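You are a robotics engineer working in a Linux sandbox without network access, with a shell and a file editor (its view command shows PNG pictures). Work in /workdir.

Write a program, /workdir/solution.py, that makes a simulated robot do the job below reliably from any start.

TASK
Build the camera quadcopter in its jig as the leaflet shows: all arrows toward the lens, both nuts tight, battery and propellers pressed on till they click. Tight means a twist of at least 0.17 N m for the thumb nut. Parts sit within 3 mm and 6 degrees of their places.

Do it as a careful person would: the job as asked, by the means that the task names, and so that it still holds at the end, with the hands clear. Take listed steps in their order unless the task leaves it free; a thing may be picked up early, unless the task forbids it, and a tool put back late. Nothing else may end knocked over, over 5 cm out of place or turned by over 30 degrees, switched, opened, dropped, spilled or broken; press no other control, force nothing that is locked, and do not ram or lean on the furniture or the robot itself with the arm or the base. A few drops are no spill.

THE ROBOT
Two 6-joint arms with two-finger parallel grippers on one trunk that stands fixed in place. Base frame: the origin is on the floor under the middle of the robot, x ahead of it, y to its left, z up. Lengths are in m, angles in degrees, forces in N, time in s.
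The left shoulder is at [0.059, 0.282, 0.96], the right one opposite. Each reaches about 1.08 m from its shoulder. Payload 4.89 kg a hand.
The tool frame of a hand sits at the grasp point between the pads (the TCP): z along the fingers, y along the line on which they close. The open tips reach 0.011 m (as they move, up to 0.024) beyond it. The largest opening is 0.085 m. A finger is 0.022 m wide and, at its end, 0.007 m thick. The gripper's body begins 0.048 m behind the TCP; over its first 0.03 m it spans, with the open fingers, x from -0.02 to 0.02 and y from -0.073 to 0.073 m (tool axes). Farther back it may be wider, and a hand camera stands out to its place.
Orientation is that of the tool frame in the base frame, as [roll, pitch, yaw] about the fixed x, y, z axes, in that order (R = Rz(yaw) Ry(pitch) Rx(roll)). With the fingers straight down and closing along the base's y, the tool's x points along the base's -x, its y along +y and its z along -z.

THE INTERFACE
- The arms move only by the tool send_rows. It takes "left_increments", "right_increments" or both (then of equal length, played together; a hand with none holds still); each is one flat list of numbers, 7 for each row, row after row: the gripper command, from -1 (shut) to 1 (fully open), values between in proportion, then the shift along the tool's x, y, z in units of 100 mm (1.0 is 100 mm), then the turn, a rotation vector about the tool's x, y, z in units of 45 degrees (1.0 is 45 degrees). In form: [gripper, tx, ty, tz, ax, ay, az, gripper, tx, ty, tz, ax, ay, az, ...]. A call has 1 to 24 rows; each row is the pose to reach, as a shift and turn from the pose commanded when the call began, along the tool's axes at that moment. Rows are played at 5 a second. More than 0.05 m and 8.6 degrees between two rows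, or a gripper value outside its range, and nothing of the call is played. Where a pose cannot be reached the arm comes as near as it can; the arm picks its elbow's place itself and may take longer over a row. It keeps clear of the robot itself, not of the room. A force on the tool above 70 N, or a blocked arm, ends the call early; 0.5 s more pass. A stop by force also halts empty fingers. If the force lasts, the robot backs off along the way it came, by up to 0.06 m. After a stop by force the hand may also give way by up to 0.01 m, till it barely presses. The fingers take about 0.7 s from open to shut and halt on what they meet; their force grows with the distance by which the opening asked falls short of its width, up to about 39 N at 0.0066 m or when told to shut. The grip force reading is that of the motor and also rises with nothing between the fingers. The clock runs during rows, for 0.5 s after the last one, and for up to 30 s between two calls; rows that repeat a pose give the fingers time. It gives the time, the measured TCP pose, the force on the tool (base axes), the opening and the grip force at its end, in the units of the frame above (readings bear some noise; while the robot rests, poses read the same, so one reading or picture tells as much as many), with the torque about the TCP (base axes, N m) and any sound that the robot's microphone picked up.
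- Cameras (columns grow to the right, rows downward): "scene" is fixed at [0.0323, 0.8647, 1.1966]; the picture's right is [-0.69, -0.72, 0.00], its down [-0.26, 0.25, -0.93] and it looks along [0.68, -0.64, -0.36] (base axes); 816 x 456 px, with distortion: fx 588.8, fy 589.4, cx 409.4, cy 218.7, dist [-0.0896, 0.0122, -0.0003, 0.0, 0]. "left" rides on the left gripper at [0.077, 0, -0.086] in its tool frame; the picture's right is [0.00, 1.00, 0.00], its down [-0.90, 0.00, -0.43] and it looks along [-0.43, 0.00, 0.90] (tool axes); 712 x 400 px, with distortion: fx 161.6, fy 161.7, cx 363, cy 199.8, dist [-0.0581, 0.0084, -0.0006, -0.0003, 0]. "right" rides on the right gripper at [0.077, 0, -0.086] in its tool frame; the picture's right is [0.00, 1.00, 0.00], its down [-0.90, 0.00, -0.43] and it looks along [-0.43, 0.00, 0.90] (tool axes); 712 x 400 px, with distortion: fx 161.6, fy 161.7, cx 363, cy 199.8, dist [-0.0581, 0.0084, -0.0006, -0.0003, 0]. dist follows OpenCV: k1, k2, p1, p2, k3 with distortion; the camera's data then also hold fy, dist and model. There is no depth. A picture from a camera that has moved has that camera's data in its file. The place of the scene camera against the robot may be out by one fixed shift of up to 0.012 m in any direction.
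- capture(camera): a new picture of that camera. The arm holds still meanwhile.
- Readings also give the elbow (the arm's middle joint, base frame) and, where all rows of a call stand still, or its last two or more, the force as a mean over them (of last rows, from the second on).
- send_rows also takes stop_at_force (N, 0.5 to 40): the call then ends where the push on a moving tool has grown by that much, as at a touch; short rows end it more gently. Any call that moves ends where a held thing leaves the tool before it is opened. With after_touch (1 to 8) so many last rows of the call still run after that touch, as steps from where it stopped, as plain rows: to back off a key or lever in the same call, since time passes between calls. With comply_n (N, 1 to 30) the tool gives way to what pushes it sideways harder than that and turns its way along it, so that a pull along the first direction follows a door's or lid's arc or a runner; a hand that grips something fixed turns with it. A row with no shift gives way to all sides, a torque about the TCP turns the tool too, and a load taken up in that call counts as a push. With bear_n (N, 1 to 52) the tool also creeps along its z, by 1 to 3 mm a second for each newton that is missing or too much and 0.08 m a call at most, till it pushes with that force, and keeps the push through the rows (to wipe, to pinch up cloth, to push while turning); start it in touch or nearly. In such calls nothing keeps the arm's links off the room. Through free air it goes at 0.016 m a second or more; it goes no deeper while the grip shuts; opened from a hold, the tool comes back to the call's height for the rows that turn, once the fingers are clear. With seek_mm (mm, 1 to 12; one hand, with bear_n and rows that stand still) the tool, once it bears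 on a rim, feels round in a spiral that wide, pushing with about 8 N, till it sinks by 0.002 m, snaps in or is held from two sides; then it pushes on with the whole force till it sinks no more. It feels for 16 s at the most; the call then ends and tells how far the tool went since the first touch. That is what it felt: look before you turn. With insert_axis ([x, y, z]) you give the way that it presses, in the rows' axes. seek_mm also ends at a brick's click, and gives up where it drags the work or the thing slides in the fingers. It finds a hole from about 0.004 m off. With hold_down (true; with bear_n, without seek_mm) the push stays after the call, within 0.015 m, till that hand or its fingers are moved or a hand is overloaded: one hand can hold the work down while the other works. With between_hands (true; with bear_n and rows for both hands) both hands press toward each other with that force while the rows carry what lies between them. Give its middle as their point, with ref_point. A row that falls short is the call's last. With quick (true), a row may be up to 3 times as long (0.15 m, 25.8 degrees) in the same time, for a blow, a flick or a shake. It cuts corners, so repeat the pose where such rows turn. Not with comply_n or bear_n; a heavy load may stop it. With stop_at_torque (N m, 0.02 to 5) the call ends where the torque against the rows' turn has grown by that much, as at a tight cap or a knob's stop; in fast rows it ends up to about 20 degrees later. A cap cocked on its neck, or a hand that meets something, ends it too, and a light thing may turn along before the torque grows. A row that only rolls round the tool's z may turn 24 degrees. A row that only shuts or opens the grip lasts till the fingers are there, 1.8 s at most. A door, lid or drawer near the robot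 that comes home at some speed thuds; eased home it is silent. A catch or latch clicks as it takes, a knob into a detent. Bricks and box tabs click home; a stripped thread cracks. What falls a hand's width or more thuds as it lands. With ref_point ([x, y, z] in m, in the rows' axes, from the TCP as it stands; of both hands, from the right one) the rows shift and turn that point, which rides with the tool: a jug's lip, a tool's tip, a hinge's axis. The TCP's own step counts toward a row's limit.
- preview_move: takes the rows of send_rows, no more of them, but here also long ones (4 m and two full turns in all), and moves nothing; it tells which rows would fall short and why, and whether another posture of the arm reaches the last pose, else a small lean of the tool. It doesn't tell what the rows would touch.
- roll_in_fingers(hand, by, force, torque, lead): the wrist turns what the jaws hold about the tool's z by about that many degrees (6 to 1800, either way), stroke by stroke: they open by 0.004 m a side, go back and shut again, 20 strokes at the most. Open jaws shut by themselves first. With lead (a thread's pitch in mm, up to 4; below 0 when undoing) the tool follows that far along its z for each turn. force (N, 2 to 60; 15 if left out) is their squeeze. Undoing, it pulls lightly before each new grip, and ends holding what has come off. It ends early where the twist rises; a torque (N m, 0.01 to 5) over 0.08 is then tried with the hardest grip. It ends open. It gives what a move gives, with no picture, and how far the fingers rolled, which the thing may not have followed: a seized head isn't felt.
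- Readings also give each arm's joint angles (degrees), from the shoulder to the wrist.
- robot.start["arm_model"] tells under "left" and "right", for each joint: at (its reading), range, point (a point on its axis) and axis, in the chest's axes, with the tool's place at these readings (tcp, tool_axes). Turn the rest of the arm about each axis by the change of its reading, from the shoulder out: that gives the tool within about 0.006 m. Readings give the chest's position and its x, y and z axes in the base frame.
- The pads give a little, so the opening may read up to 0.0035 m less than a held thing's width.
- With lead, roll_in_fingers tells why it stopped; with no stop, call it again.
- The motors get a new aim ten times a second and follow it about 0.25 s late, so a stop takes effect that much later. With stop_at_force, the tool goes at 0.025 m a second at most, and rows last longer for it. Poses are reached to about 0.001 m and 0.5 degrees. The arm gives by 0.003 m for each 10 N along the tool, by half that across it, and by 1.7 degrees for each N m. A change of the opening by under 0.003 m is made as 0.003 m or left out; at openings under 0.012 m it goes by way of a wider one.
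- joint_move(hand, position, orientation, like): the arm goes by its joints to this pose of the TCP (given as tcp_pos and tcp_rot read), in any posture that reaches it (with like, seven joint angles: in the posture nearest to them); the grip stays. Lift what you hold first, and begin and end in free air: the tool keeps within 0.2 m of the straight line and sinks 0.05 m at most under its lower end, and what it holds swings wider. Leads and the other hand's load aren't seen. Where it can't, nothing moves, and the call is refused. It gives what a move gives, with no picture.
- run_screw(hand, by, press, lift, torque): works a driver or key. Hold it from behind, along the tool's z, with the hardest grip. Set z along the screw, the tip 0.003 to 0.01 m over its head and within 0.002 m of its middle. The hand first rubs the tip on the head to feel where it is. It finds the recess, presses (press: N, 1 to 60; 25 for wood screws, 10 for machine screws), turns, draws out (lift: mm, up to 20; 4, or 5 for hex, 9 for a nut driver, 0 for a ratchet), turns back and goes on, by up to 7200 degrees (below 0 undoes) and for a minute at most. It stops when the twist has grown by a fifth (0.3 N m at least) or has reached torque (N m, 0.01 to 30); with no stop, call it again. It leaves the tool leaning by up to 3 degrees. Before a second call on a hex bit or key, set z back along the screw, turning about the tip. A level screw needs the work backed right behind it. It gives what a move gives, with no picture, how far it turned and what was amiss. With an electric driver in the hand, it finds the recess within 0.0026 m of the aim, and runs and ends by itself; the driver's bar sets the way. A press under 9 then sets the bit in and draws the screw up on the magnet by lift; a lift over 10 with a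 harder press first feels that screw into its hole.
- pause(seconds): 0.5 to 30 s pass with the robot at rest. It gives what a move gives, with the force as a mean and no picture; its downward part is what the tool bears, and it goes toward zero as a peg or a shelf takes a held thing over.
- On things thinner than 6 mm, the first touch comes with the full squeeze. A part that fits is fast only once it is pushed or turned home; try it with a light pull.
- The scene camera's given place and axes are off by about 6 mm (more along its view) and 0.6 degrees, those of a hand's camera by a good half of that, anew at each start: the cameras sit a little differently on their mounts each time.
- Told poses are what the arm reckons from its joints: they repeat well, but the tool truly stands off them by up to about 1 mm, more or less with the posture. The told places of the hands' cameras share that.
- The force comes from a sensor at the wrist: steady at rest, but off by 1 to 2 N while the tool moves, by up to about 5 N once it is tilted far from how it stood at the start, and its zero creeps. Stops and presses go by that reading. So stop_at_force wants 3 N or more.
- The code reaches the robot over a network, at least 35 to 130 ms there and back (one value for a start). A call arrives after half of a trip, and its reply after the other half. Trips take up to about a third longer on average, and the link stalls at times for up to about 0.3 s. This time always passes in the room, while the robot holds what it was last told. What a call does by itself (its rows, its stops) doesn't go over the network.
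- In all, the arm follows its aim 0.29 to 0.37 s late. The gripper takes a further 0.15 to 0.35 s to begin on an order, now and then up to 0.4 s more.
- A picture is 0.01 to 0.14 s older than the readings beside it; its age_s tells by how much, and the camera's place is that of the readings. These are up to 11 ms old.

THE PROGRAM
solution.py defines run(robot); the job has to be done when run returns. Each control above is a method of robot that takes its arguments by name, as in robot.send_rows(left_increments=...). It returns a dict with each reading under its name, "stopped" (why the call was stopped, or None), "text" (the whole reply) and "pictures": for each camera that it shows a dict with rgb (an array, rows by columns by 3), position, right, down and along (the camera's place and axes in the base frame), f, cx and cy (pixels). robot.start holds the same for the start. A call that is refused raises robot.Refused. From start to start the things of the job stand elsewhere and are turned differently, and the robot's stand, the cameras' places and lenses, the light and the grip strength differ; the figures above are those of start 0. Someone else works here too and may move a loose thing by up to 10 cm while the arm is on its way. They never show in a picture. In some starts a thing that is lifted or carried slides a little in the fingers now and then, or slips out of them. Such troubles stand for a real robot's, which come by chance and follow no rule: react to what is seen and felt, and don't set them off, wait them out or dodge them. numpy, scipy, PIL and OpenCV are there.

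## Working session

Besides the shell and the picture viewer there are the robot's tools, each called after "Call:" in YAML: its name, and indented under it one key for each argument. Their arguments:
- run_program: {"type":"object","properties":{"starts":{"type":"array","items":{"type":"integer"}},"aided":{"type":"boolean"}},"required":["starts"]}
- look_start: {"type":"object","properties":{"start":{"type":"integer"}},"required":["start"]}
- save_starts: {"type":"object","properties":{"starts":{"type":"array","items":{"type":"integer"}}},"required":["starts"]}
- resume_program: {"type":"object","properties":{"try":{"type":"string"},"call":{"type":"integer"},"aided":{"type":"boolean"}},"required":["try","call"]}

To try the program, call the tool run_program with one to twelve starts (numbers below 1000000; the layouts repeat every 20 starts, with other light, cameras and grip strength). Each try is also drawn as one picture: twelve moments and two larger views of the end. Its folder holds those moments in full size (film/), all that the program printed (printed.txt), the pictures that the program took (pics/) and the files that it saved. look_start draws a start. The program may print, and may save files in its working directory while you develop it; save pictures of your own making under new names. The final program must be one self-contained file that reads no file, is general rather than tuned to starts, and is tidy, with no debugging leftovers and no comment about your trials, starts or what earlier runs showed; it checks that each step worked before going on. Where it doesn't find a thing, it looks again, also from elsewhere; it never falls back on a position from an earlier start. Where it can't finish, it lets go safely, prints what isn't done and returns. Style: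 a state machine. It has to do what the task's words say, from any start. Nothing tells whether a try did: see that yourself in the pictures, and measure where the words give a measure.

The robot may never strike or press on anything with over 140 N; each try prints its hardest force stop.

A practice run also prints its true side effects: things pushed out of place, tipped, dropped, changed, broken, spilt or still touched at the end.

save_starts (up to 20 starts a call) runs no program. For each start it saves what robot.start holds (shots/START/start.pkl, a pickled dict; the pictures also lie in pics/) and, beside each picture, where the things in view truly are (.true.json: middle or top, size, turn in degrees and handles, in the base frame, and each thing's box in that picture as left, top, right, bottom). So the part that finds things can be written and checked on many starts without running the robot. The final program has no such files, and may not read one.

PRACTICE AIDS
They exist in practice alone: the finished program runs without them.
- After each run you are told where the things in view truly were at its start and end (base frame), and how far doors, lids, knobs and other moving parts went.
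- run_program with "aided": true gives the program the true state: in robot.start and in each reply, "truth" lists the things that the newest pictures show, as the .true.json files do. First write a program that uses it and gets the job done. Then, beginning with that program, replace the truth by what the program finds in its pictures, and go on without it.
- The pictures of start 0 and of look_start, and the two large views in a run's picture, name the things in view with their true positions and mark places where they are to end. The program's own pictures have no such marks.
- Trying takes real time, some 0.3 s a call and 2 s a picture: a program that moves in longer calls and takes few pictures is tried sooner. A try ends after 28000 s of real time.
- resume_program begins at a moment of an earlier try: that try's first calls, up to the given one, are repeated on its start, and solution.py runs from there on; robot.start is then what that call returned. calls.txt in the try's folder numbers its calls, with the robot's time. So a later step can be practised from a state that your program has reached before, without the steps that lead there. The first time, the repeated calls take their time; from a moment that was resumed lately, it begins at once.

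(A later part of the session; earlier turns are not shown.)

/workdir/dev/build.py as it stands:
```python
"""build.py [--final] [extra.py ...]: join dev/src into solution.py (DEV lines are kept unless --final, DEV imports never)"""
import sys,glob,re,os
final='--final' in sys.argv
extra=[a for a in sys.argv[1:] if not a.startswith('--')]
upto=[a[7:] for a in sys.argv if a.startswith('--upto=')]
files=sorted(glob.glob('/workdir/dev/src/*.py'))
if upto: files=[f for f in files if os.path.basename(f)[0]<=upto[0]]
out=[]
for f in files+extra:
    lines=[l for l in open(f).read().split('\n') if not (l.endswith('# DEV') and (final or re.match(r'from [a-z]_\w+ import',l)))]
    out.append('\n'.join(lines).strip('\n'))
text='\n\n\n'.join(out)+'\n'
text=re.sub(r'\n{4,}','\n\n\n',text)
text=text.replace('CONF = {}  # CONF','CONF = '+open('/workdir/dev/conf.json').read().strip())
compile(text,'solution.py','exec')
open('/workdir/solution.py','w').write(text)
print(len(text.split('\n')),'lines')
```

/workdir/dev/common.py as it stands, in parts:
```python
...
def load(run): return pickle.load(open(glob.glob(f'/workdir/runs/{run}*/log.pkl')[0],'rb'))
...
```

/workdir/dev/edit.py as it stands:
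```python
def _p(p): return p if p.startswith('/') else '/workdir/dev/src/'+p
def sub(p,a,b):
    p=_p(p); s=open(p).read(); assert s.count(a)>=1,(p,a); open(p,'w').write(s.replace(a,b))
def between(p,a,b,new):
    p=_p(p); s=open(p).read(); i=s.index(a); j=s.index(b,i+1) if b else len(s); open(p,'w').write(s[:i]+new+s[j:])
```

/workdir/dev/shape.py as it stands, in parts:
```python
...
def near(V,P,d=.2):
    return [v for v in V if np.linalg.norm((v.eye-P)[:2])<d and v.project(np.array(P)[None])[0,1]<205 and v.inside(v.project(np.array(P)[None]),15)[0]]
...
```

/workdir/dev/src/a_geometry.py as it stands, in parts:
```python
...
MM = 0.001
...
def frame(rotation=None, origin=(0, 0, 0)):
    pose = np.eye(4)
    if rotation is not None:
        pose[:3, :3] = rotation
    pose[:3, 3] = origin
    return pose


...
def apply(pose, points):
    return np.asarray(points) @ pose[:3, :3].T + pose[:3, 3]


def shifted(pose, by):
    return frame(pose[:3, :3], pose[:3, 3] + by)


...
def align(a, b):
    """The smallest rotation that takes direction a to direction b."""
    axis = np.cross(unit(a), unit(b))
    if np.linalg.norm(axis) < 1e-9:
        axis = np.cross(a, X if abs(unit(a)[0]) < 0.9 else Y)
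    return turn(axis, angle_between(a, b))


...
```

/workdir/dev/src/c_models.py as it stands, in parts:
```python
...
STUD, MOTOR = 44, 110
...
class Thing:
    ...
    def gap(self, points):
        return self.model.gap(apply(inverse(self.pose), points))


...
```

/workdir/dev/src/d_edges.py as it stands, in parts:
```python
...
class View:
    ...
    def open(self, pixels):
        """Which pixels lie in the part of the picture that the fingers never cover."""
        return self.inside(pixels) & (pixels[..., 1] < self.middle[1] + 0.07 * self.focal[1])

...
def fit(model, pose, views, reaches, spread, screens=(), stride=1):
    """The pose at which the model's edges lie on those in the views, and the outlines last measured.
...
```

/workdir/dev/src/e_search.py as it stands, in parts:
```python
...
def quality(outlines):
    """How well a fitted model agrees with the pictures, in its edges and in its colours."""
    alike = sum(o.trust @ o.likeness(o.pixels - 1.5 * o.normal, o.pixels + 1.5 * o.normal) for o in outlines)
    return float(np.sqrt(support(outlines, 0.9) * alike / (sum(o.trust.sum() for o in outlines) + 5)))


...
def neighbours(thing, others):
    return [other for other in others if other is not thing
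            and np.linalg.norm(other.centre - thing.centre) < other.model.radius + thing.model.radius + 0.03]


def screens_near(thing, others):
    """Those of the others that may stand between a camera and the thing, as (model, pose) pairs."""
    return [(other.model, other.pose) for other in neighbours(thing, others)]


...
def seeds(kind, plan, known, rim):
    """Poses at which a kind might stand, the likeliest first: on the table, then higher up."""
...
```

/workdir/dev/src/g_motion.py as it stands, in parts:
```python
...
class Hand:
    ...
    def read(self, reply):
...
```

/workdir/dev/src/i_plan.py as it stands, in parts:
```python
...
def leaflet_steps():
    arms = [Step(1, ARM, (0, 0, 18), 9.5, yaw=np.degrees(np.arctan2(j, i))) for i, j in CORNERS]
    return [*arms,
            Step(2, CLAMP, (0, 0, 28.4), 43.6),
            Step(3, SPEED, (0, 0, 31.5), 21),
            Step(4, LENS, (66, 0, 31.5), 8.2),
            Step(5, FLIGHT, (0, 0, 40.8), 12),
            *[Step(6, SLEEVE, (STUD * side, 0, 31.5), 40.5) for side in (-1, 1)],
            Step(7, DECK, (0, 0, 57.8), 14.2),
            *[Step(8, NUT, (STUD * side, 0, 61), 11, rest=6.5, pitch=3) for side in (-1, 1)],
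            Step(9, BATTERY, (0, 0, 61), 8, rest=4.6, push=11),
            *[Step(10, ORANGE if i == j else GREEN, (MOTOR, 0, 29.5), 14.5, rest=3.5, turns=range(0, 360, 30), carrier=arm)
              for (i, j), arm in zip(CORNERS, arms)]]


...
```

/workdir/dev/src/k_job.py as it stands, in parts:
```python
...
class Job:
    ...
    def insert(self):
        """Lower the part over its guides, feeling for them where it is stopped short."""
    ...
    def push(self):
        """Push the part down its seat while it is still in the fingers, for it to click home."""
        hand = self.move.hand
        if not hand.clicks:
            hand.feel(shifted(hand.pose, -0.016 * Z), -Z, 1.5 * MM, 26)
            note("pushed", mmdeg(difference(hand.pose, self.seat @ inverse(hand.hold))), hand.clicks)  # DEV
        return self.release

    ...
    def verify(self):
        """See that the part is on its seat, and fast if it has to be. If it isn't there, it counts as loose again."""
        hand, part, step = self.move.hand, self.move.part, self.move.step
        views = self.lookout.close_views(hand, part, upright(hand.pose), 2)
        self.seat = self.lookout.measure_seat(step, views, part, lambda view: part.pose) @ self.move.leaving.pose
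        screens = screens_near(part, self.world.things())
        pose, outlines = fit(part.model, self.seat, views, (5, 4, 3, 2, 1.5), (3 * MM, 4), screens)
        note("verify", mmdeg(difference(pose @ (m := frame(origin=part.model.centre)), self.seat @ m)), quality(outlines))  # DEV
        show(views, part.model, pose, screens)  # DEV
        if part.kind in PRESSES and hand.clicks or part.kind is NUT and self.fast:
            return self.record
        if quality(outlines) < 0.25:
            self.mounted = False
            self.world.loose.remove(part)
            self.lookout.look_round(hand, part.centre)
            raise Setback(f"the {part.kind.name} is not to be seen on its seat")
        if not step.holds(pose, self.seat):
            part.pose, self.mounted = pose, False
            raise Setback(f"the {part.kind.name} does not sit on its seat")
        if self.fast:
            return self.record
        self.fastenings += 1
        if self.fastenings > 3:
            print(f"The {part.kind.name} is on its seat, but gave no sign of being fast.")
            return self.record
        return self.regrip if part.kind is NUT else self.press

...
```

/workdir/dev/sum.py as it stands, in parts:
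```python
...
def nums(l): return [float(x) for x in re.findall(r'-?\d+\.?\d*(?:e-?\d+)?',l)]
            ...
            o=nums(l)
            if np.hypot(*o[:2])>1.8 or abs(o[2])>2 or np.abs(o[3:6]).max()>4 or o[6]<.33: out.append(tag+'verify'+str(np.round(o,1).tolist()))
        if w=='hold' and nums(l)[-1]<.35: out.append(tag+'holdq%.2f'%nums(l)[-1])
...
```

```bash
cd /workdir && awk '/CHECKPOINT 16[0-9]/{p=1} p{print} /call=21[0-9]/{if(p)exit}' runs/015_start86/log.txt | grep -v "^==" | cut -c1-170 | head -40; python dev/shown.py 2>&1 | head -5; sed -n 1,30p dev/shown.py
```

```text
CHECKPOINT 167 seated 2
choose motor arm fit left 2.83 0 [0.86 0.04 0.76] [0.79 0.06 0.78] tilts [0. 0. 0. 0.]
remeasure motor arm 2 [0.47] [  5.46  -0.19   1.48  -2.23 -32.23   0.2 ] 32.31
choose motor arm fit left 5.89 12 [0.65 0.11 0.76] [0.76 0.03 0.79] tilts [ 0.  0. 12. 12.]
remeasure motor arm 2 [0.58] [-0.79 -0.37  0.   -0.   -0.   -0.34] 0.0
choose motor arm fit left 4.15 0 [0.65 0.11 0.76] [0.81 0.08 0.8 ] tilts [0. 0. 0. 0.]
down [-0.15  0.15 -0.01 -0.12 -0.19 -0.14] [-0.6 -0.5  1. ]
shut 30.0 29.4 [-0.1 -0.5  1.1] 39.6
hold [ 0.02 -0.33 -0.01  0.01 -0.01  0.13] sight [ 0.29 -0.45 -0.47  0.02 -0.55  0.24] 0.71
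slide [ 0.   -0.02 -0.12 -0.   -0.22  0.05] px 0.07 [0.59 0.49 0.48 0.31 0.33 0.48 0.37 0.38 0.16]
seat [-0.15  0.63 -0.03 -0.   -0.   -0.02] 0.43
   > 186 send_rows {'stop_at_force': 4} stopped in row 12 (left hand): F
felt [ 0.35 -0.26 -0.17  0.12  0.29  0.31] [-0.6 -0.2  1.2]
seat [ 0.21  0.36 -0.    0.    0.   -0.02] 0.62
verify [ 0.59 -0.24 -0.58 -0.68  0.81 -0.03] 0.32
CHECKPOINT 192 seated 3
choose motor arm relay left 5.31 0 [0.85 0.04 0.76] [0.59 0.22 0.78] tilts [32.  0. 17. 15.]
remeasure motor arm 3 [0.44] [-1.63 -0.23 -1.84 -1.6   8.5  -1.09] 24.05
choose motor arm fit left 4.89 0 [0.85 0.04 0.76] [0.65 0.08 0.8 ] tilts [24.  0. 24.  0.]
down [-0.04  0.27  0.35 -0.44  0.05  0.26] [ 0.3 -1.5  0.9]
shut 30.7 29.4 [ 1.5 -2.1  2.3] 40.4
hold [ 0.03 -0.01  0.02 -0.17  0.16  0.89] sight [-0.05 -0.01  0.05 -0.17  0.35  0.91] 0.34
slide [-0.26  0.02 -0.42  0.01  0.62 -0.07] px 0.38 [0.52 0.43 0.42 0.41 0.42 0.42 0.46 0.46 0.44]
seat [-0.56 -0.66  0.18 -0.   -0.   -0.01] 0.55
   > 209 send_rows {'stop_at_force': 4} stopped in row 9 (left hand): F
felt [ 0.89  0.35  6.56  0.16 -0.26  0.23] [-0.6  0.2 -0.5]
   > 210 send_rows {'bear_n': 8, 'seek_mm': 3} the left tool went since the first touch: [-0.0001, 0.0012, -0.003]
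sought [ 0.69  1.65  0.16 -0.42 -0.96  2.23] [ 0.7 -0.6  6.4]
   > 211 send_rows {'stop_at_force': 4} stopped in row 3 (left hand): F
felt [ 0.59  1.85  0.16  0.02 -0.65  1.33] [ 0.6 -0.5  1.4]
Traceback (most recent call last):
  File "/workdir/dev/shown.py", line 5, in <module>
    d=glob.glob(f'/workdir/runs/{sys.argv[1]}*/')[0]; R=pickle.load(open(d+'log.pkl','rb')); S=pickle.load(open(d+'shown.pkl','rb'))
                                 ~~~~~~~~^^^
IndexError: list index out of range
"""shown.py run [tag words] : overlays recorded by show()"""
import sys; sys.path[:0]=['/workdir/dev']
from common import *
from types import SimpleNamespace as NS
d=glob.glob(f'/workdir/runs/{sys.argv[1]}*/')[0]; R=pickle.load(open(d+'log.pkl','rb')); S=pickle.load(open(d+'shown.pkl','rb'))
words=[w for w in sys.argv[2:] if not w[0].isdigit()]; rng=[w for w in sys.argv[2:] if w[0].isdigit()]
S=[s for s in S if all(any(x in str(s[1]) for x in w.split('|')) for w in words)]
if rng: a,b=map(int,rng[0].split('-')); S=[s for s in S if a<=s[0]<=b]
ims=[]
for n,tag,px,nr,off,w in S[:24]:
    if not len(px): continue
    v=NS(rgb=R[n]['rgb'],size=np.array([712,400])); k=max(1.5,min(6,450/(np.ptp(px,axis=0).max()+24)))
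    im=overlay(v,[NS(pixels=px,normal=nr,offset=off,weight=w)],k); ImageDraw.Draw(im).text((2,2),f'{n} {tag}',fill='yellow'); ims.append(im)
cols=4 if len(ims)<=12 else 6
sheet(ims,cols=cols,cell=(1800//cols,1500//cols)); print(len(S))
```

```bash
cd /workdir && python - <<'E'
import pickle
S=pickle.load(open('runs/015_start86/shown.pkl','rb'))
print([(s[0],s[1][0]) for s in S if 'motor' in str(s[1])])
E
```

```text
[(46, 'inspect'), (47, 'inspect'), (48, 'take'), (50, 'aim'), (49, 'aim'), (50, 'aim'), (51, 'verify'), (52, 'verify'), (51, 'verify'), (52, 'verify'), (53, 'inspect'), (54, 'inspect'), (55, 'take'), (57, 'aim'), (56, 'aim'), (57, 'aim'), (58, 'verify'), (59, 'verify'), (58, 'verify'), (59, 'verify'), (60, 'inspect'), (61, 'inspect'), (62, 'inspect'), (63, 'inspect'), (64, 'take'), (66, 'aim'), (65, 'aim'), (66, 'aim'), (67, 'verify'), (68, 'verify'), (67, 'verify'), (68, 'verify'), (69, 'inspect'), (70, 'inspect'), (71, 'inspect'), (72, 'take'), (74, 'aim'), (73, 'aim'), (74, 'aim'), (75, 'verify'), (76, 'verify'), (75, 'verify'), (76, 'verify')]
```

```bash
cd /workdir && python dev/shown.py 015_start86 inspect\|take 60-72
```

```text
9
```

View /tmp/a.png

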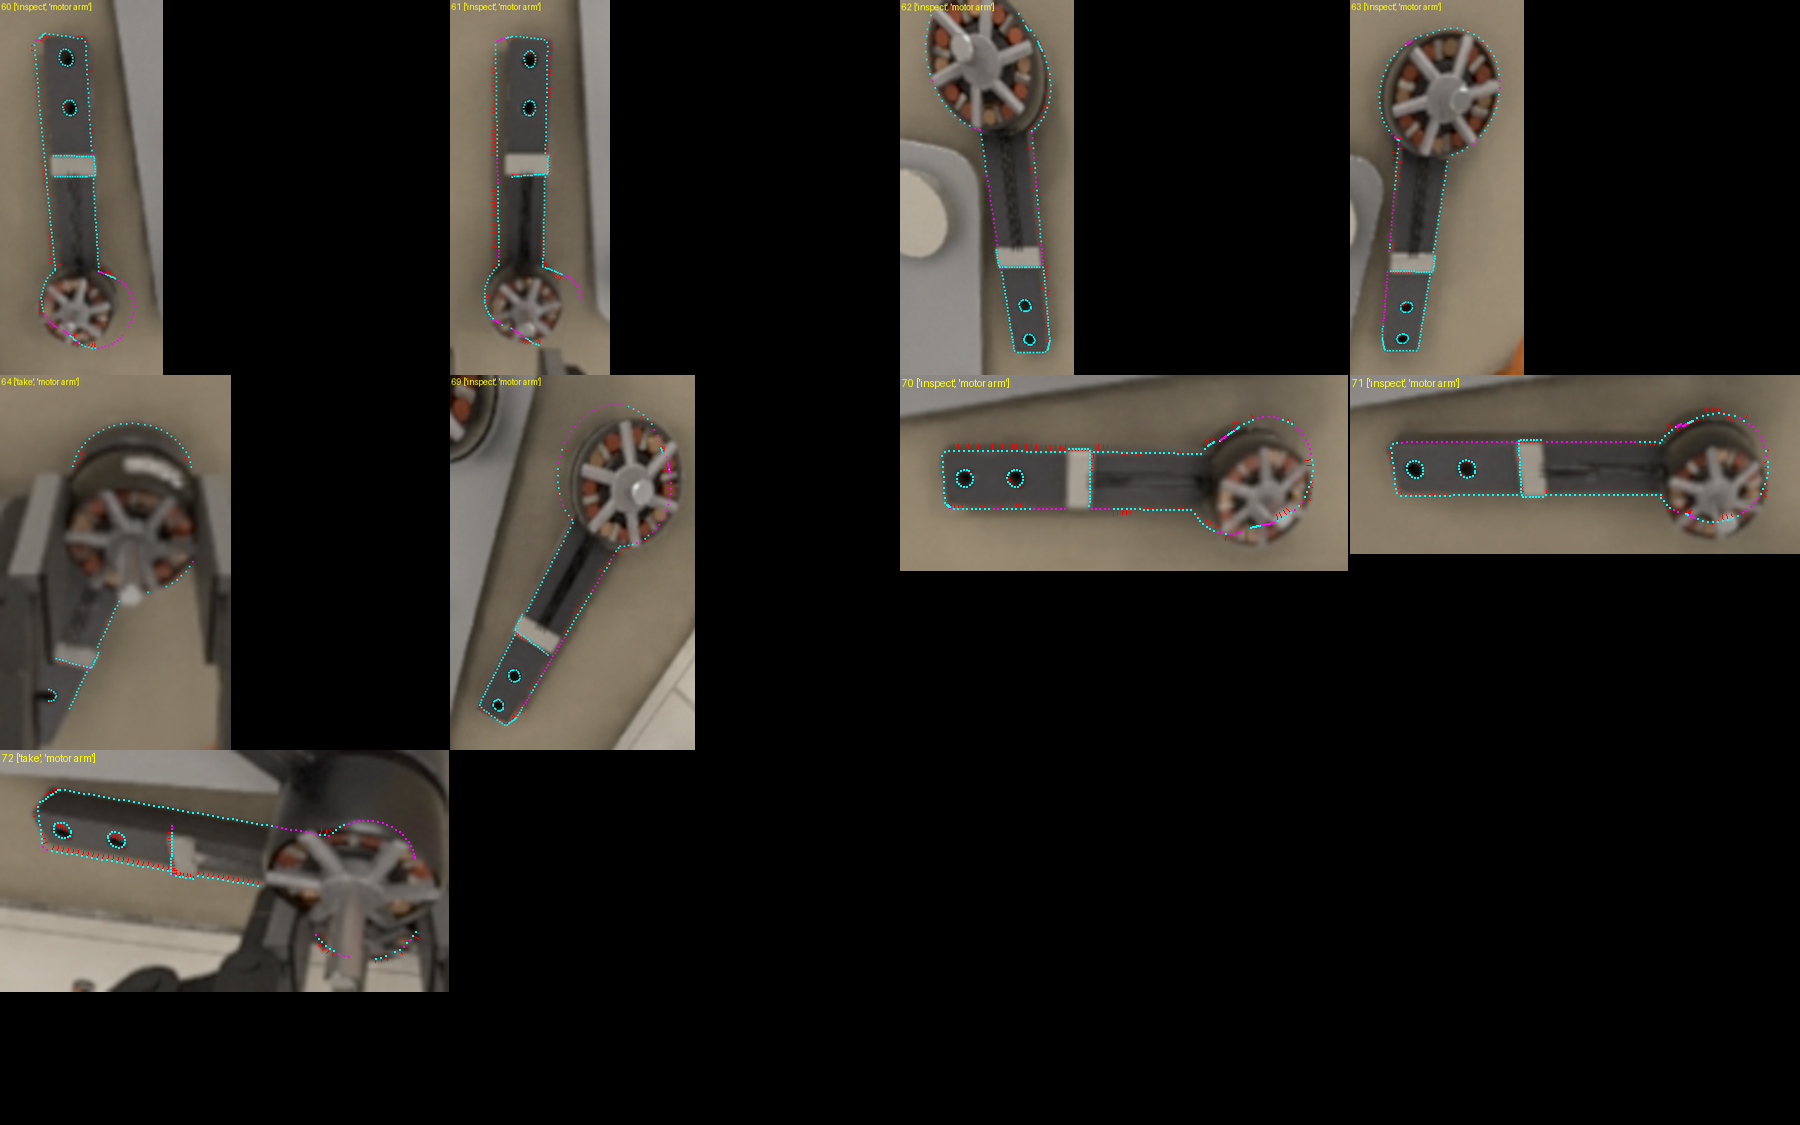

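```bash
cd /workdir && python - <<'E'
import sys; sys.path.insert(0,'/workdir/dev')
from edit import *
between('e_search.py','def refine(','def seeds(','''def levelled(model, pose, table):
    """The nearest pose in which a model stands upright on the table, if that is near."""
    level = frame(align(pose[:3, 2], Z) @ pose[:3, :3])
    level = shifted(level, apply(pose, model.centre) - apply(level, model.centre))
    level[2, 3] = table
    return [level] * int(np.abs(apply(pose, model.vertices) - apply(level, model.vertices)).max() < 4 * MM)


def refine(thing, views, others, table, reaches=(9, 7, 5, 3, 2), stride=2):
    """Fit a thing to the views; one that stands level on the table is held to that."""
    model, screens, guess = thing.model, screens_near(thing, others), thing.pose
    pose, outlines = fit(model, guess, views, reaches, (10 * MM, 15), screens, stride)
    thing.pose, thing.quality = min((pose @ end for end in thing.kind.ends), key=tilt), quality(outlines)
    propped = any(other.gap(thing.skin).min() < 1.5 * MM for other in neighbours(thing, others))
    trials = ([(level, reaches[-2:], 0.88 if propped else 0.7) for level in levelled(model, thing.pose, table)]
              or [(level, reaches, 1.0) for level in levelled(model, guess, table)])
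    for level, reaches, share in trials:
        pose, outlines = fit(model, level, views, reaches, ((0.01, 0.01, 1e-5), (0.01, 0.01, 15)), screens, stride)
        if quality(outlines) > share * thing.quality:
            thing.pose, thing.quality = pose, quality(outlines)
    return thing


''')
E
awk '/choose flight camera/{p=1} p{print} /== record/{if(p)exit}' runs/015_start91/log.txt | grep -v "^==" | cut -c1-150 | tail -16; python dev/shown.py 015_start91 take\|aim\|verify "flight camera"
```

```text
CHECKPOINT 425 seated 6
choose flight camera fit right 3.12 0 [ 0.93 -0.37  0.75] [ 0.71 -0.05  0.81] tilts [0. 0. 0. 0.]
remeasure flight camera 2 [0.6, 0.34, 0.4, 0.35] [-0.08 -0.28 -0.1   0.   -0.   -0.77] 0.0
choose flight camera fit right 1.11 0 [ 0.93 -0.37  0.75] [ 0.71 -0.05  0.81] tilts [0. 0. 0. 0.]
down [ 0.67  0.06 -0.53 -0.1  -0.17 -0.13] [-0.1  1.4 -0.3]
shut 20.0 19.6 [-0.1  1.5  0.3] 31.1
hold [ 0.02  0.2   0.02 -0.01  0.    0.11] sight [-0.26  0.35  0.11 -0.01  1.28  0.14] 0.44
slide [-0.55  0.13  0.39 -0.02  0.5   0.03] px 0.42 [0.46 0.39 0.22 0.33 0.34 0.18 0.34 0.36 0.22]
seat [ 0.1  -0.38  0.13 -0.    0.    0.01] 0.6
   > 442 send_rows {'stop_at_force': 4} stopped in row 9 (right hand): F
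felt [ 0.21  0.31  5.65 -0.09 -0.1   0.25] [0.3 0.9 1.5]
   > 443 send_rows {'bear_n': 8, 'seek_mm': 3} the right tool went since the first touch: [-0.0014, 0.0015, -0.0001] | stopped in row 3 (right hand): 
sought [-1.79  1.31 -2.45 -0.39 -0.4   0.75] [ 0.2 -0.8  1. ]
felt [-1.79  1.21 -2.45 -0.29 -0.4   0.85] [0.4 0.4 1.7]
seat [-0.22 -0.46  0.12 -0.    0.    0.04] 0.44
verify [-2.3   1.75 -4.15  0.49 -5.61 -0.37] 0.5
8
```

View /tmp/a.png

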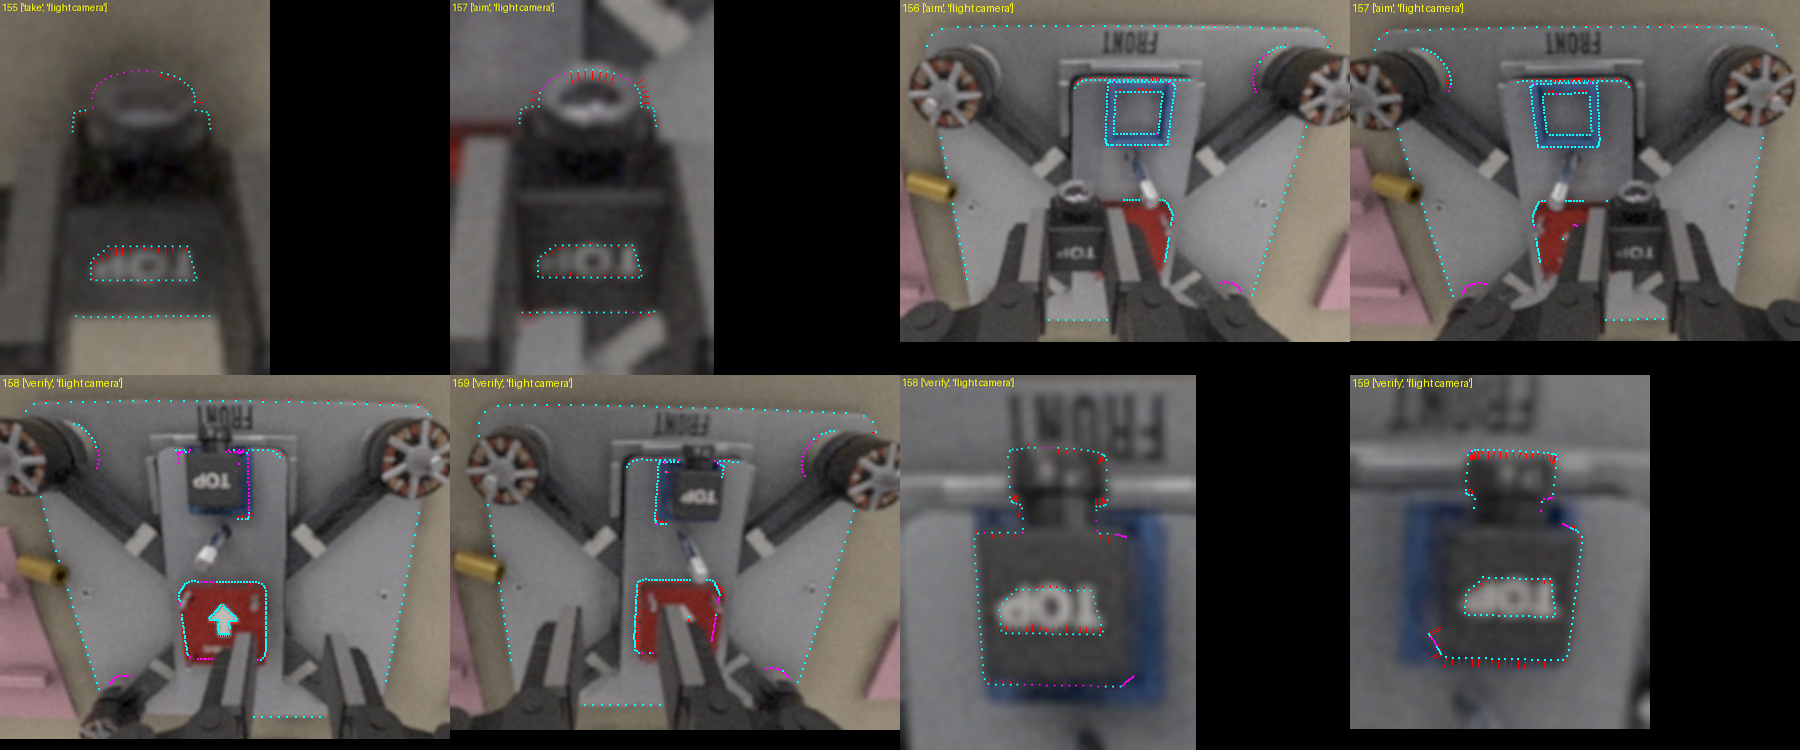

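```bash
cd /workdir && python - <<'E'
import sys; sys.path.insert(0,'/workdir/dev')
from edit import *
sub('k_job.py','''        pose, outlines = fit(part.model, self.seat, views, (5, 4, 3, 2, 1.5), (3 * MM, 4), screens)
''','''        snug, free = (fit(part.model, self.seat, views, (5, 4, 3, 2, 1.5), spread, screens) for spread in ((0.3 * MM, 0.4), (3 * MM, 4)))
        pose, outlines = free if quality(free[1]) > 1.15 * quality(snug[1]) else snug
''')
sub('k_job.py','''self.seat @ m)), quality(outlines))  # DEV''','''self.seat @ m)), quality(outlines), "snug", quality(snug[1]), "free", quality(free[1]))  # DEV''')
sub('i_plan.py','''(STUD * side, 0, 31.5), 40.5)''','''(STUD * side, 0, 31.5), 40.5, rest=4.5)''')
s=open('/workdir/dev/sum.py').read()
s=s.replace("str(np.round(o,1).tolist())","str(np.round(o[:6],1).tolist()+o[6:])").replace("def nums(l): return [float(x) for x in re.findall(r'-?\\d+\\.?\\d*(?:e-?\\d+)?',l)]","def nums(l): return [float(x) for x in re.findall(r'-?\\d+\\.?\\d*(?:e[-+]?\\d+)?',l)]")
open('/workdir/dev/sum.py','w').write(s)
E
grep -n "def nums" dev/sum.py; python dev/build.py dev/exp/harness.py; cd dev; python detect.py 46 52 | grep -v look_r
```

```text
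3:def nums(l): return [float(x) for x in re.findall(r'-?\d+\.?\d*(?:e[-+]?\d+)?',l)]
2484 lines
46 10s pro:, pla:, har:, mot:,,,, cla:, top:, bat:, spe:, fli:50, gre:,, ora:,, thu:,?, spa:,, fli:,
52 16s pro:, pla:40, har:, mot:,,,(e3 y-1 t7/0), cla:, top:, bat:, spe:, fli:, gre:(e1 y-3 t0/0),?, ora:,, thu:,, spa:,, fli:,
```

Call:
run_program:
  starts: [105,109,114,118]

```text
start 105: the program ran to its end; ended at 1328 s after 612 calls; force stops 0; side effects: none; picture: runs/016_start105/film.png
truly, at the start (base frame, m): motor arm middle [0.66, 0.301, 0.762], turned 5.0 degrees; motor arm middle [0.62, 0.401, 0.762], turned -169.0 degrees; motor arm middle [0.708, 0.224, 0.762], turned -3.0 degrees; motor arm middle [0.639, 0.569, 0.762], turned -41.0 degrees; clamp plate middle [0.861, -0.064, 0.765], turned -43.0 degrees; speed controller middle [0.642, 0.014, 0.744], turned 31.0 degrees; flight controller middle [0.788, -0.251, 0.744], turned -140.0 degrees; flight camera middle [0.708, -0.065, 0.751], turned -51.0 degrees; spacer sleeve middle [0.769, -0.31, 0.753], turned -49.0 degrees; spacer sleeve middle [0.704, -0.021, 0.753], turned 162.0 degrees; top deck middle [0.827, -0.171, 0.758], turned -92.0 degrees; green propeller middle [0.943, 0.443, 0.746], turned 8.0 degrees; orange propeller middle [0.769, 0.542, 0.746], turned 35.0 degrees; green propeller middle [0.793, 0.324, 0.754], turned -161.0 degrees; orange propeller middle [0.713, 0.41, 0.746], turned 88.0 degrees; thumb nut middle [0.668, -0.4, 0.747], turned 49.0 degrees
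truly, at the end (base frame, m): motor arm middle [0.829, 0.051, 0.78], turned -44.0 degrees; motor arm middle [0.732, 0.051, 0.78], turned -135.0 degrees; motor arm middle [0.732, 0.15, 0.78], turned 134.0 degrees; motor arm middle [0.83, 0.149, 0.78], turned 44.0 degrees; clamp plate middle [0.768, 0.1, 0.78], turned -90.0 degrees; speed controller middle [0.78, 0.1, 0.776], turned -90.0 degrees; flight controller middle [0.78, 0.1, 0.785], turned -90.0 degrees; flight camera middle [0.71, 0.1, 0.783], turned -90.0 degrees; top deck middle [0.771, 0.101, 0.803], turned -90.0 degrees; green propeller middle [0.858, 0.023, 0.794], turned -42.0 degrees; orange propeller middle [0.703, 0.023, 0.794], turned 43.0 degrees; green propeller middle [0.704, 0.179, 0.794], turned 136.0 degrees; orange propeller middle [0.858, 0.177, 0.794], turned 42.0 degrees; thumb nut middle [0.736, 0.1, 0.808], turned -6.0 degrees; thumb nut middle [0.824, 0.1, 0.807], turned 125.0 degrees; yellow battery middle [0.78, 0.101, 0.811], turned 90.0 degrees
Setback in verify: the flight camera does not sit on its seat
The quadcopter is built.
real 1803 cpu 50 seated 18

start 109: the program ran to its end; ended at 1278 s after 592 calls; force stops 0; side effects: none; picture: runs/016_start109/film.png
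truly, at the start (base frame, m): motor arm middle [0.466, 0.006, 0.762], turned 95.0 degrees; motor arm middle [0.567, 0.218, 0.762], turned -175.0 degrees; motor arm middle [0.685, 0.39, 0.762], turned 21.0 degrees; motor arm middle [0.553, 0.319, 0.762], turned -4.0 degrees; clamp plate middle [0.711, -0.429, 0.752], turned -30.0 degrees; speed controller middle [0.855, -0.323, 0.744], turned -84.0 degrees; flight controller middle [0.498, -0.206, 0.744], turned -85.0 degrees; flight camera middle [0.612, 0.14, 0.751], turned -155.0 degrees; spacer sleeve middle [0.69, -0.212, 0.757], turned 31.0 degrees; spacer sleeve middle [0.768, -0.133, 0.753], turned -94.0 degrees; top deck middle [0.676, -0.312, 0.758], turned -90.0 degrees; green propeller middle [0.816, 0.271, 0.746], turned 69.0 degrees; orange propeller middle [0.592, 0.026, 0.752], turned 31.0 degrees; green propeller middle [0.743, 0.03, 0.748], turned -121.0 degrees; orange propeller middle [0.467, 0.27, 0.746], turned 179.0 degrees; thumb nut middle [0.552, -0.292, 0.751], turned -27.0 degrees
truly, at the end (base frame, m): motor arm middle [0.581, -0.001, 0.78], turned 135.0 degrees; motor arm middle [0.581, -0.099, 0.78], turned -135.0 degrees; motor arm middle [0.68, -0.002, 0.78], turned 44.0 degrees; motor arm middle [0.68, -0.099, 0.78], turned -44.0 degrees; clamp plate middle [0.618, -0.05, 0.78], turned -90.0 degrees; speed controller middle [0.63, -0.05, 0.776], turned -90.0 degrees; flight controller middle [0.63, -0.05, 0.785], turned -90.0 degrees; flight camera middle [0.559, -0.049, 0.783], turned -90.0 degrees; spacer sleeve middle [0.674, -0.05, 0.785], turned -81.0 degrees; top deck middle [0.621, -0.05, 0.803], turned -89.0 degrees; green propeller middle [0.553, 0.028, 0.794],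 turned -43.0 degrees; orange propeller middle [0.709, 0.026, 0.794], turned 42.0 degrees; green propeller middle [0.709, -0.127, 0.794], turned 137.0 degrees; orange propeller middle [0.553, -0.127, 0.794], turned -137.0 degrees; thumb nut middle [0.586, -0.05, 0.808], turned -6.0 degrees; thumb nut middle [0.674, -0.05, 0.807], turned -128.0 degrees
The quadcopter is built.
real 1940 cpu 46 seated 18

start 114: the program ran to its end; ended at 1293 s after 578 calls; force stops 0; side effects: none; picture: runs/016_start114/film.png
truly, at the start (base frame, m): motor arm middle [0.686, 0.114, 0.762], turned 15.0 degrees; motor arm middle [0.642, 0.227, 0.762], turned -178.0 degrees; motor arm middle [0.92, 0.479, 0.762], turned -117.0 degrees; motor arm middle [0.633, 0.338, 0.762], turned -30.0 degrees; clamp plate middle [0.822, -0.126, 0.762], turned 73.0 degrees; speed controller middle [0.636, -0.395, 0.744], turned -121.0 degrees; flight controller middle [0.786, -0.376, 0.744], turned -144.0 degrees; flight camera middle [0.641, 0.044, 0.751], turned 82.0 degrees; spacer sleeve middle [0.623, -0.135, 0.753], turned 117.0 degrees; spacer sleeve middle [0.596, -0.082, 0.753], turned 112.0 degrees; top deck middle [0.851, -0.274, 0.758], turned -88.0 degrees; green propeller middle [0.846, 0.128, 0.746], turned 16.0 degrees; orange propeller middle [0.575, 0.137, 0.746], turned -117.0 degrees; green propeller middle [0.758, 0.3, 0.746], turned 107.0 degrees; orange propeller middle [0.986, 0.32, 0.746], turned -161.0 degrees; thumb nut middle [0.695, -0.353, 0.747], turned 70.0 degrees
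truly, at the end (base frame, m): motor arm middle [0.73, 0.049, 0.78], turned 136.0 degrees; motor arm middle [0.731, -0.049, 0.78], turned -136.0 degrees; motor arm middle [0.829, 0.048, 0.78], turned 45.0 degrees; motor arm middle [0.828, -0.049, 0.78], turned -45.0 degrees; clamp plate middle [0.768, 0.0, 0.78], turned -90.0 degrees; speed controller middle [0.78, 0.0, 0.776], turned -90.0 degrees; flight controller middle [0.781, 0.0, 0.785], turned -90.0 degrees; flight camera middle [0.709, 0.0, 0.783], turned -90.0 degrees; top deck middle [0.77, 0.0, 0.803], turned -90.0 degrees; green propeller middle [0.701, 0.077, 0.794], turned -42.0 degrees; orange propeller middle [0.702, -0.077, 0.794], turned -137.0 degrees; green propeller middle [0.857, -0.078, 0.794], turned 138.0 degrees; orange propeller middle [0.857, 0.077, 0.794], turned -137.0 degrees; thumb nut middle [0.824, 0.0, 0.807], turned -73.0 degrees; thumb nut middle [0.736, 0.0, 0.808], turned -88.0 degrees; yellow battery middle [0.78, 0.0, 0.813], turned -90.0 degrees
The battery is on its seat, but gave no sign of being fast.
The quadcopter is built.
real 1845 cpu 51 seated 18

start 118: the program ran to its end; ended at 1253 s after 559 calls; force stops 0; side effects: none; picture: runs/016_start118/film.png
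truly, at the start (base frame, m): motor arm middle [0.787, 0.301, 0.762], turned -83.0 degrees; motor arm middle [1.061, 0.349, 0.762], turned -68.0 degrees; motor arm middle [0.68, 0.239, 0.762], turned 70.0 degrees; motor arm middle [0.734, 0.4, 0.762], turned -3.0 degrees; clamp plate middle [0.908, -0.402, 0.757], turned 92.0 degrees; speed controller middle [0.999, -0.378, 0.744], turned -17.0 degrees; flight controller middle [0.785, -0.357, 0.744], turned -65.0 degrees; flight camera middle [0.713, -0.06, 0.751], turned 67.0 degrees; spacer sleeve middle [0.641, -0.002, 0.753], turned -2.0 degrees; spacer sleeve middle [0.729, -0.31, 0.753], turned 175.0 degrees; top deck middle [0.867, -0.219, 0.758], turned -105.0 degrees; green propeller middle [0.763, 0.459, 0.746], turned -177.0 degrees; orange propeller middle [0.938, 0.539, 0.746], turned -33.0 degrees; green propeller middle [0.977, 0.094, 0.746], turned 120.0 degrees; orange propeller middle [0.979, 0.259, 0.746], turned 108.0 degrees; thumb nut middle [0.659, 0.146, 0.747], turned 94.0 degrees
truly, at the end (base frame, m): motor arm middle [0.879, 0.099, 0.78], turned 45.0 degrees; motor arm middle [0.781, 0.099, 0.78], turned 136.0 degrees; motor arm middle [0.88, 0.002, 0.78], turned -43.0 degrees; motor arm middle [0.781, 0.001, 0.78], turned -135.0 degrees; clamp plate middle [0.818, 0.051, 0.78], turned -90.0 degrees; speed controller middle [0.831, 0.05, 0.776], turned -90.0 degrees; flight controller middle [0.831, 0.05, 0.785], turned -90.0 degrees; flight camera middle [0.76, 0.051, 0.783], turned -90.0 degrees; top deck middle [0.821, 0.051, 0.803], turned -90.0 degrees; green propeller middle [0.91, -0.026, 0.794], turned 139.0 degrees; orange propeller middle [0.753, -0.027, 0.794], turned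 43.0 degrees; green propeller middle [0.752, 0.127, 0.794], turned 137.0 degrees; orange propeller middle [0.908, 0.128, 0.794], turned -137.0 degrees; thumb nut middle [0.874, 0.05, 0.808], turned 14.0 degrees; thumb nut middle [0.786, 0.05, 0.807], turned -13.0 degrees; yellow battery middle [0.831, 0.051, 0.812], turned 90.0 degrees
The quadcopter is built.
real 1801 cpu 40 seated 18
```

```bash
cd /workdir; python dev/sum.py 016; awk '/choose battery/{p=1} p{print} /== record/{if(p)exit}' runs/016_start114/log.txt | grep -v "^==" | cut -c1-170 | tail -32; grep -h "^lag" runs/016*/log.txt | wc -l;  grep -h "^lag" runs/016_start105/log.txt | head -12
```

```text
016_start105 t=1324 calls=609 84:spacer sl:relay | 136:motor arm:remeas motor q0.0 d0 | 148:motor arm:examined motor arm [646.46 503.3  761.24] 0.0 0.69 5 | 235:speed con:slide [ 0.21  0.1   1.27 -0.03 -0.32  0.11] px1.2 | 265:flight ca:seek+6>-2(2.3) | 271:flight ca:verify[-1.6, -0.7, -2.9, 0.1, -7.8, -0.0, 0.54, 0.21, 0.54] | 271:flight ca:!!flight camera does not sit on its seat | 366:spacer sl:seek+29>+0(0.2) | 401:thumb nut:relay | 503:battery f:PRESS | 520:orange pr:slide [-0.07 -0.31 -2.14  0.01 -0.2  -0.65] px1.8 | 535:orange pr:PRESS | 585:green pro:tilts [13.  0. 13.  0.] | 591:green pro:tilts [13.  0. 13.  0.]
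016_start109 t=1275 calls=591 72::examined thumb nut [ 551.65 -292.81  750.29] 44.36 0.75 5 | 89:orange pr:relay | 146:green pro:tilts [13.  0. 13.  0.] | 152:green pro:tilts [14.  0. 14.  0.] | 152:green pro:relay | 220:clamp pla:seek+32>-0(0.7) | 312:spacer sl:seek+40>+29(0.8) | 312:spacer sl:seek+29>-0(0.4) | 337:spacer sl:seek+30>+0(1.5) | 360:top deck:first+3.8>+0.6 | 407:thumb nut:tilts [44.  0. 29. 15.] | 413:thumb nut:tilts [45.  0. 30. 15.] | 413:thumb nut:relay | 423:thumb nut:examined thumb nut [ 539.84 -210.78  745.97] 0.0 0.74 5 | 507:orange pr:seek+13>+1(0.6) | 518:orange pr:PRESS
016_start114 t=1290 calls=577 144:motor arm:remeas motor q0.03 d14 | 159:motor arm:examined motor arm [728.28 184.89 762.35] 0.0 0.63 5 | 254:flight ca:first+4.9>-1.7 | 302:spacer sl:seek+29>-0(1.3) | 328:spacer sl:seek+29>+1(0.9) | 351:top deck:seek+13>+0(1.6) | 410:thumb nut:first+10.2>+5.2 | 455:battery f:PRESS | 464:battery f:PRESS | 473:battery f:PRESS | 495:orange pr:seek+12>+1(1.9)
016_start118 t=1250 calls=557 84:flight ca:relay | 148:motor arm:slide [-0.14  0.04 -0.11 -0.01  1.74  0.01] px1.1 | 204:clamp pla:seek+33>+0(1.9) | 295:spacer sl:seek+29>+0(1.0) | 321:spacer sl:seek+29>+0(1.2) | 346:top deck:first+3.9>+3.7 | 346:top deck:seek+4>+1(1.9) | 371:thumb nut:seek+11>+6(3.0) | 452:battery f:PRESS | 482:orange pr:PRESS | 523:orange pr:seek+13>+1(1.8)
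lag [ 0.76 -0.75  1.74] [ 0.31 -0.21 -0.07] [ 0.6  0.  -0.6]
lag [ 0.76 -0.65  1.54] [ 0.31 -0.21 -0.07] [ 1.   0.  -1.1]
slide [ 0.12  0.17 -0.12  0.04  0.25 -0.17] px 0.24 [0.76 0.62 0.5  0.49 0.5  0.51 0.61 0.61 0.6 ]
seat [ 0.32  0.84  0.01 -0.    0.    0.13] 0.57
   > 447 send_rows {'stop_at_force': 11} stopped in row 11 (right hand): F
felt [ 1.08  0.11  3.64 -0.1  -0.09 -0.06] [ 1.2  0.6 -0.5]
lag [  0.4   0.  -14.4] [-0.11  0.9  -0.  ] [-5.8 -1.3 23.8]
lag [  0.4   0.  -14.4] [-0.11  0.9  -0.  ] [-5.8 -1.3 23.8]
pushed [ 0.58 -0.19  2.14  0.   -0.39  0.04] 0
seat [-0.03  0.27 -0.02 -0.    0.   -0.  ] 0.62
verify [ 1.6   0.38  1.12 -0.29 -2.5   0.72] 0.58 snug 0.4 free 0.58
   > 457 send_rows {'stop_at_force': 26} stopped in row 21 (right hand): F
pressed 26 [-0.31  0.09  1.02 -0.2  -0.6   0.25] [-0.4 -0.2  3.1] 0 8.0
lag [  0.21  -0.29 -17.72] [-0.2   0.5   0.15] [-9.  -3.9 33. ]
lag [  0.21  -0.29 -17.72] [-0.2   0.5   0.15] [-9.  -3.9 33. ]
pressed 38 [-0.01  0.09  1.12  0.2   0.3  -0.05] [ 0.8 -0.4  4. ] 0 8.0
seat [ 0.2   0.45 -0.01 -0.    0.   -0.07] 0.58
verify [ 0.88  0.41  0.51 -1.08 -3.    0.51] 0.64 snug 0.51 free 0.64
   > 466 send_rows {'stop_at_force': 26} stopped in row 22 (right hand): F
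pressed 26 [ 0.36  0.31  1.01  0.1   0.1  -0.08] [0.  0.  3.4] 0 8.0
lag [  0.04  -0.61 -17.51] [-0.    1.    0.18] [-9.2 -4.2 32.9]
lag [  0.04  -0.61 -17.51] [-0.    1.    0.18] [-9.2 -4.2 32.9]
pressed 38 [ 0.16  0.51  0.91  0.   -0.2  -0.08] [ 0.2 -0.6  3.5] 0 8.0
seat [ 0.33  0.58 -0.06 -0.    0.   -0.17] 0.57
verify [ 0.94  0.4  -0.04 -0.82 -3.2   0.48] 0.62 snug 0.53 free 0.62
   > 475 send_rows {'stop_at_force': 26} stopped in row 22 (right hand): F
pressed 26 [-0.28  0.08  0.76  0.1  -0.7   0.02] [-0.7  0.   2.9] 0 8.0
lag [  0.08  -0.48 -17.46] [0.1  0.3  0.08] [-8.6 -4.1 33.4]
lag [  0.08  -0.48 -17.46] [0.1  0.3  0.08] [-8.6 -4.1 33.4]
pressed 38 [ 0.22  0.28  0.86 -0.1   0.5  -0.08] [ 0.4 -0.3  3.4] 0 8.0
seat [ 0.38  0.96 -0.01 -0.    0.   -0.17] 0.56
verify [ 0.72  0.41  0.26 -0.81 -2.8   0.28] 0.67 snug 0.56 free 0.67
130
lag [-0.91 -0.27 -1.82] [-0.2 -0.2  0.3] [ 0.2 -0.2  0.2]
lag [-1.11 -0.17 -1.82] [-0.2 -0.2  0.2] [0.1 0.3 0.3]
lag [-1.9 -1.   0.5] [ 0.07 -0.07  0.15] [-0.2 -0.5  0.3]
lag [-2.  -1.1  0.5] [ 0.01 -0.14  0.15] [-0.1 -0.8  0.2]
lag [0.76 1.13 2.04] [ 0.04 -0.31  0.26] [-0.5 -0.5  0.3]
lag [0.76 1.13 1.94] [-0.   -0.22  0.26] [-0.2 -0.6  0.4]
lag [ 3.28 -1.19  0.3 ] [0.16 0.27 0.05] [ 0.3 -0.3  1.3]
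lag [ 3.18 -1.09  0.2 ] [0.16 0.27 0.05] [ 0.2 -0.2  1.5]
lag [1.03 0.75 1.4 ] [0.07 0.07 0.29] [ 0.6  0.4 -0.3]
lag [1.03 0.75 1.3 ] [-0.   -0.    0.39] [0.7 0.3 0. ]
lag [-1.4 -1.6  1.7] [ 0.22 -0.06  0.35] [ 0.7 -0.7  0.1]
lag [-1.4 -1.5  1.6] [0.28 0.01 0.35] [ 0.7 -0.4  0. ]
```

```bash
cd /workdir && cat > dev/batt.py <<'E'
import sys,glob,re
sys.path.insert(0,'/workdir/dev')
def nums(l): return [float(x) for x in re.findall(r'-?\d+\.?\d*(?:e[-+]?\d+)?',l)]
kind=sys.argv[1]
for pat in sys.argv[2:]:
  for d in sorted(glob.glob(f'/workdir/runs/{pat}*')):
    on=False; out=''
    for l in open(d+'/log.txt'):
        w=l.split(' ')[0]; n=nums(l); f=lambda v:','.join('%.1f'%x for x in v)
        if w=='choose':
            on=kind in l[:30] and ' fit ' in l
            if on and out and out[-1]!='\n': out+='\n'
            if on: p=l.split(' fit ')[1].split()[2]; 
        if not on: continue
        if w=='shut': out+=f'  g{n[-1]:.0f}p{p} '
        if w in('felt','sought'): out+=f'{w[0]}({f(n[:3])}) '
        if w=='pushed': out+=f'push({n[2]:.1f}){"*"*int(n[-1])} '
        if w=='lag' and n[-1]>8 and not out.endswith('N '): out+=f'{n[-1]:.0f}N '
        if w=='verify': out+=f'v({f(n[:5])}) '
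        if w=='pressed': out+=f'P{n[0]:.0f}({n[3]:.1f}){"*"*int(n[-2])} '
    print(d[-12:],out.rstrip())
E
python dev/batt.py battery 013 014 015 016
```

```text
/013_start60 
/013_start61   g41p12 
  g41p0 f(1.2,0.4,3.1) push(-0.7)* 
  g41p0 f(-0.7,-0.4,7.5) s(1.4,1.9,0.5) f(1.5,1.9,0.4) push(-0.8) v(1.4,0.5,-1.0,-2.2,-1.3) P26(-0.7) P38(-1.0) 
  g41p0 f(0.1,0.0,7.4) s(-1.1,-2.4,7.6) f(-0.3,-2.4,6.8) f(0.2,-0.1,7.8) s(-1.2,-1.6,7.2) f(-0.6,-1.9,6.8)
/013_start62 
/013_start64   g36p0 f(0.5,0.2,3.0) push(-0.3)* 
  g36p0 f(0.8,1.2,5.4) s(1.8,0.9,0.0) f(1.8,0.9,-0.1) push(-1.3) 
  g36p0 f(0.0,0.2,4.8) s(0.6,0.0,-0.4) f(0.7,-0.1,-0.5) push(-1.6) 
  g36p12 f(0.7,0.1,6.4) s(2.5,1.2,0.2) f(2.6,0.9,-0.2) push(-1.2) v(1.1,0.6,-0.1,-1.0,-1.3) P26(-0.8) P38(-1.1) 
  g36p24 f(0.5,0.8,5.8) s(1.7,1.4,-0.3) f(1.7,1.4,-0.4) push(-1.4) 
  g36p12 f(-0.1,0.1,6.4) s(2.6,1.9,5.5) f(2.7,1.9,5.5) f(-0.1,-0.1,6.8) s(2.0,1.8,-0.4) f(2.1,1.8,-0.4) push(-2.0) 
  g36p12 f(0.5,0.7,6.6) s(1.6,-0.1,5.3) f(1.6,-0.1,5.1) f(1.6,0.4,5.1) s(2.8,0.4,-0.7) f(2.8,0.3,-0.7) push(-2.2) v(1.1,0.4,-0.7,0.3,-2.5) P26(-1.0) P38(-1.2) 
  g36p12 f(-0.1,0.1,6.3) s(2.6,0.8,5.9) f(2.7,0.8,5.9) f(0.4,0.5,6.6) s(1.9,1.6,-0.2) f(1.9,1.6,-0.2) push(-1.8) v(0.9,0.6,-0.3,-0.6,-1.9) P26(-1.0) P38(-1.3) 
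  g36p0 f(0.8,-0.0,5.3) s(-0.1,-0.9,0.0) f(0.0,-0.9,-0.1) push(-1.4) 
  g36p12 f(0.5,0.5,6.5) s(2.6,0.8,-0.2) f(2.6,0.8,-0.3) push(-1.9) v(1.1,0.4,-0.1,-0.5,-2.7) P26(-0.8) P38(-1.1)
/014_start65 
/014_start69   g37p0 f(1.1,0.3,3.5) push(1.0) v(1.0,0.6,1.0,2.4,-2.9) P26(-1.0)*
/014_start70   g30p0 f(0.8,0.4,3.1) push(0.4) v(1.2,0.6,0.5,1.9,-3.9) P26(-1.1)*
/014_start74 
/015_start86   g40p0 f(0.7,-0.2,3.8) push(1.7) v(1.0,0.6,1.4,-0.4,-1.7) P26(-1.0)*
/015_start87   g39p0 
  g39p0 f(0.5,0.2,3.3) push(-0.7)* v(0.6,0.2,-0.3,0.1,-0.7)
/015_start91   g31p0 f(1.0,0.5,3.6) push(0.9) v(1.1,0.5,0.1,0.6,-3.1) P26(-0.7)*
/015_start95   g31p0 f(1.2,0.0,3.3) push(-1.0)* v(1.3,0.6,-0.5,1.0,0.1)
016_start105   g43p0 f(0.9,-0.2,3.5) 21N push(0.5) v(0.4,0.7,0.5,1.3,-2.6) P26(0.9) 32N P38(-0.9)*
016_start109   g31p0 f(0.5,0.1,3.2) 24N push(-0.7)* v(0.3,0.2,-0.2,-0.0,0.1)
016_start114   g43p0 f(1.1,0.1,3.6) 24N push(2.1) v(1.6,0.4,1.1,-0.3,-2.5) P26(1.0) 33N P38(1.1) v(0.9,0.4,0.5,-1.1,-3.0) P26(1.0) 33N P38(0.9) v(0.9,0.4,-0.0,-0.8,-3.2) P26(0.8) 33N P38(0.9) v(0.7,0.4,0.3,-0.8,-2.8)
016_start118   g28p0 f(1.3,0.4,3.2) 22N push(0.3) v(0.7,0.4,0.7,0.1,-2.4) P26(-1.1)*
```

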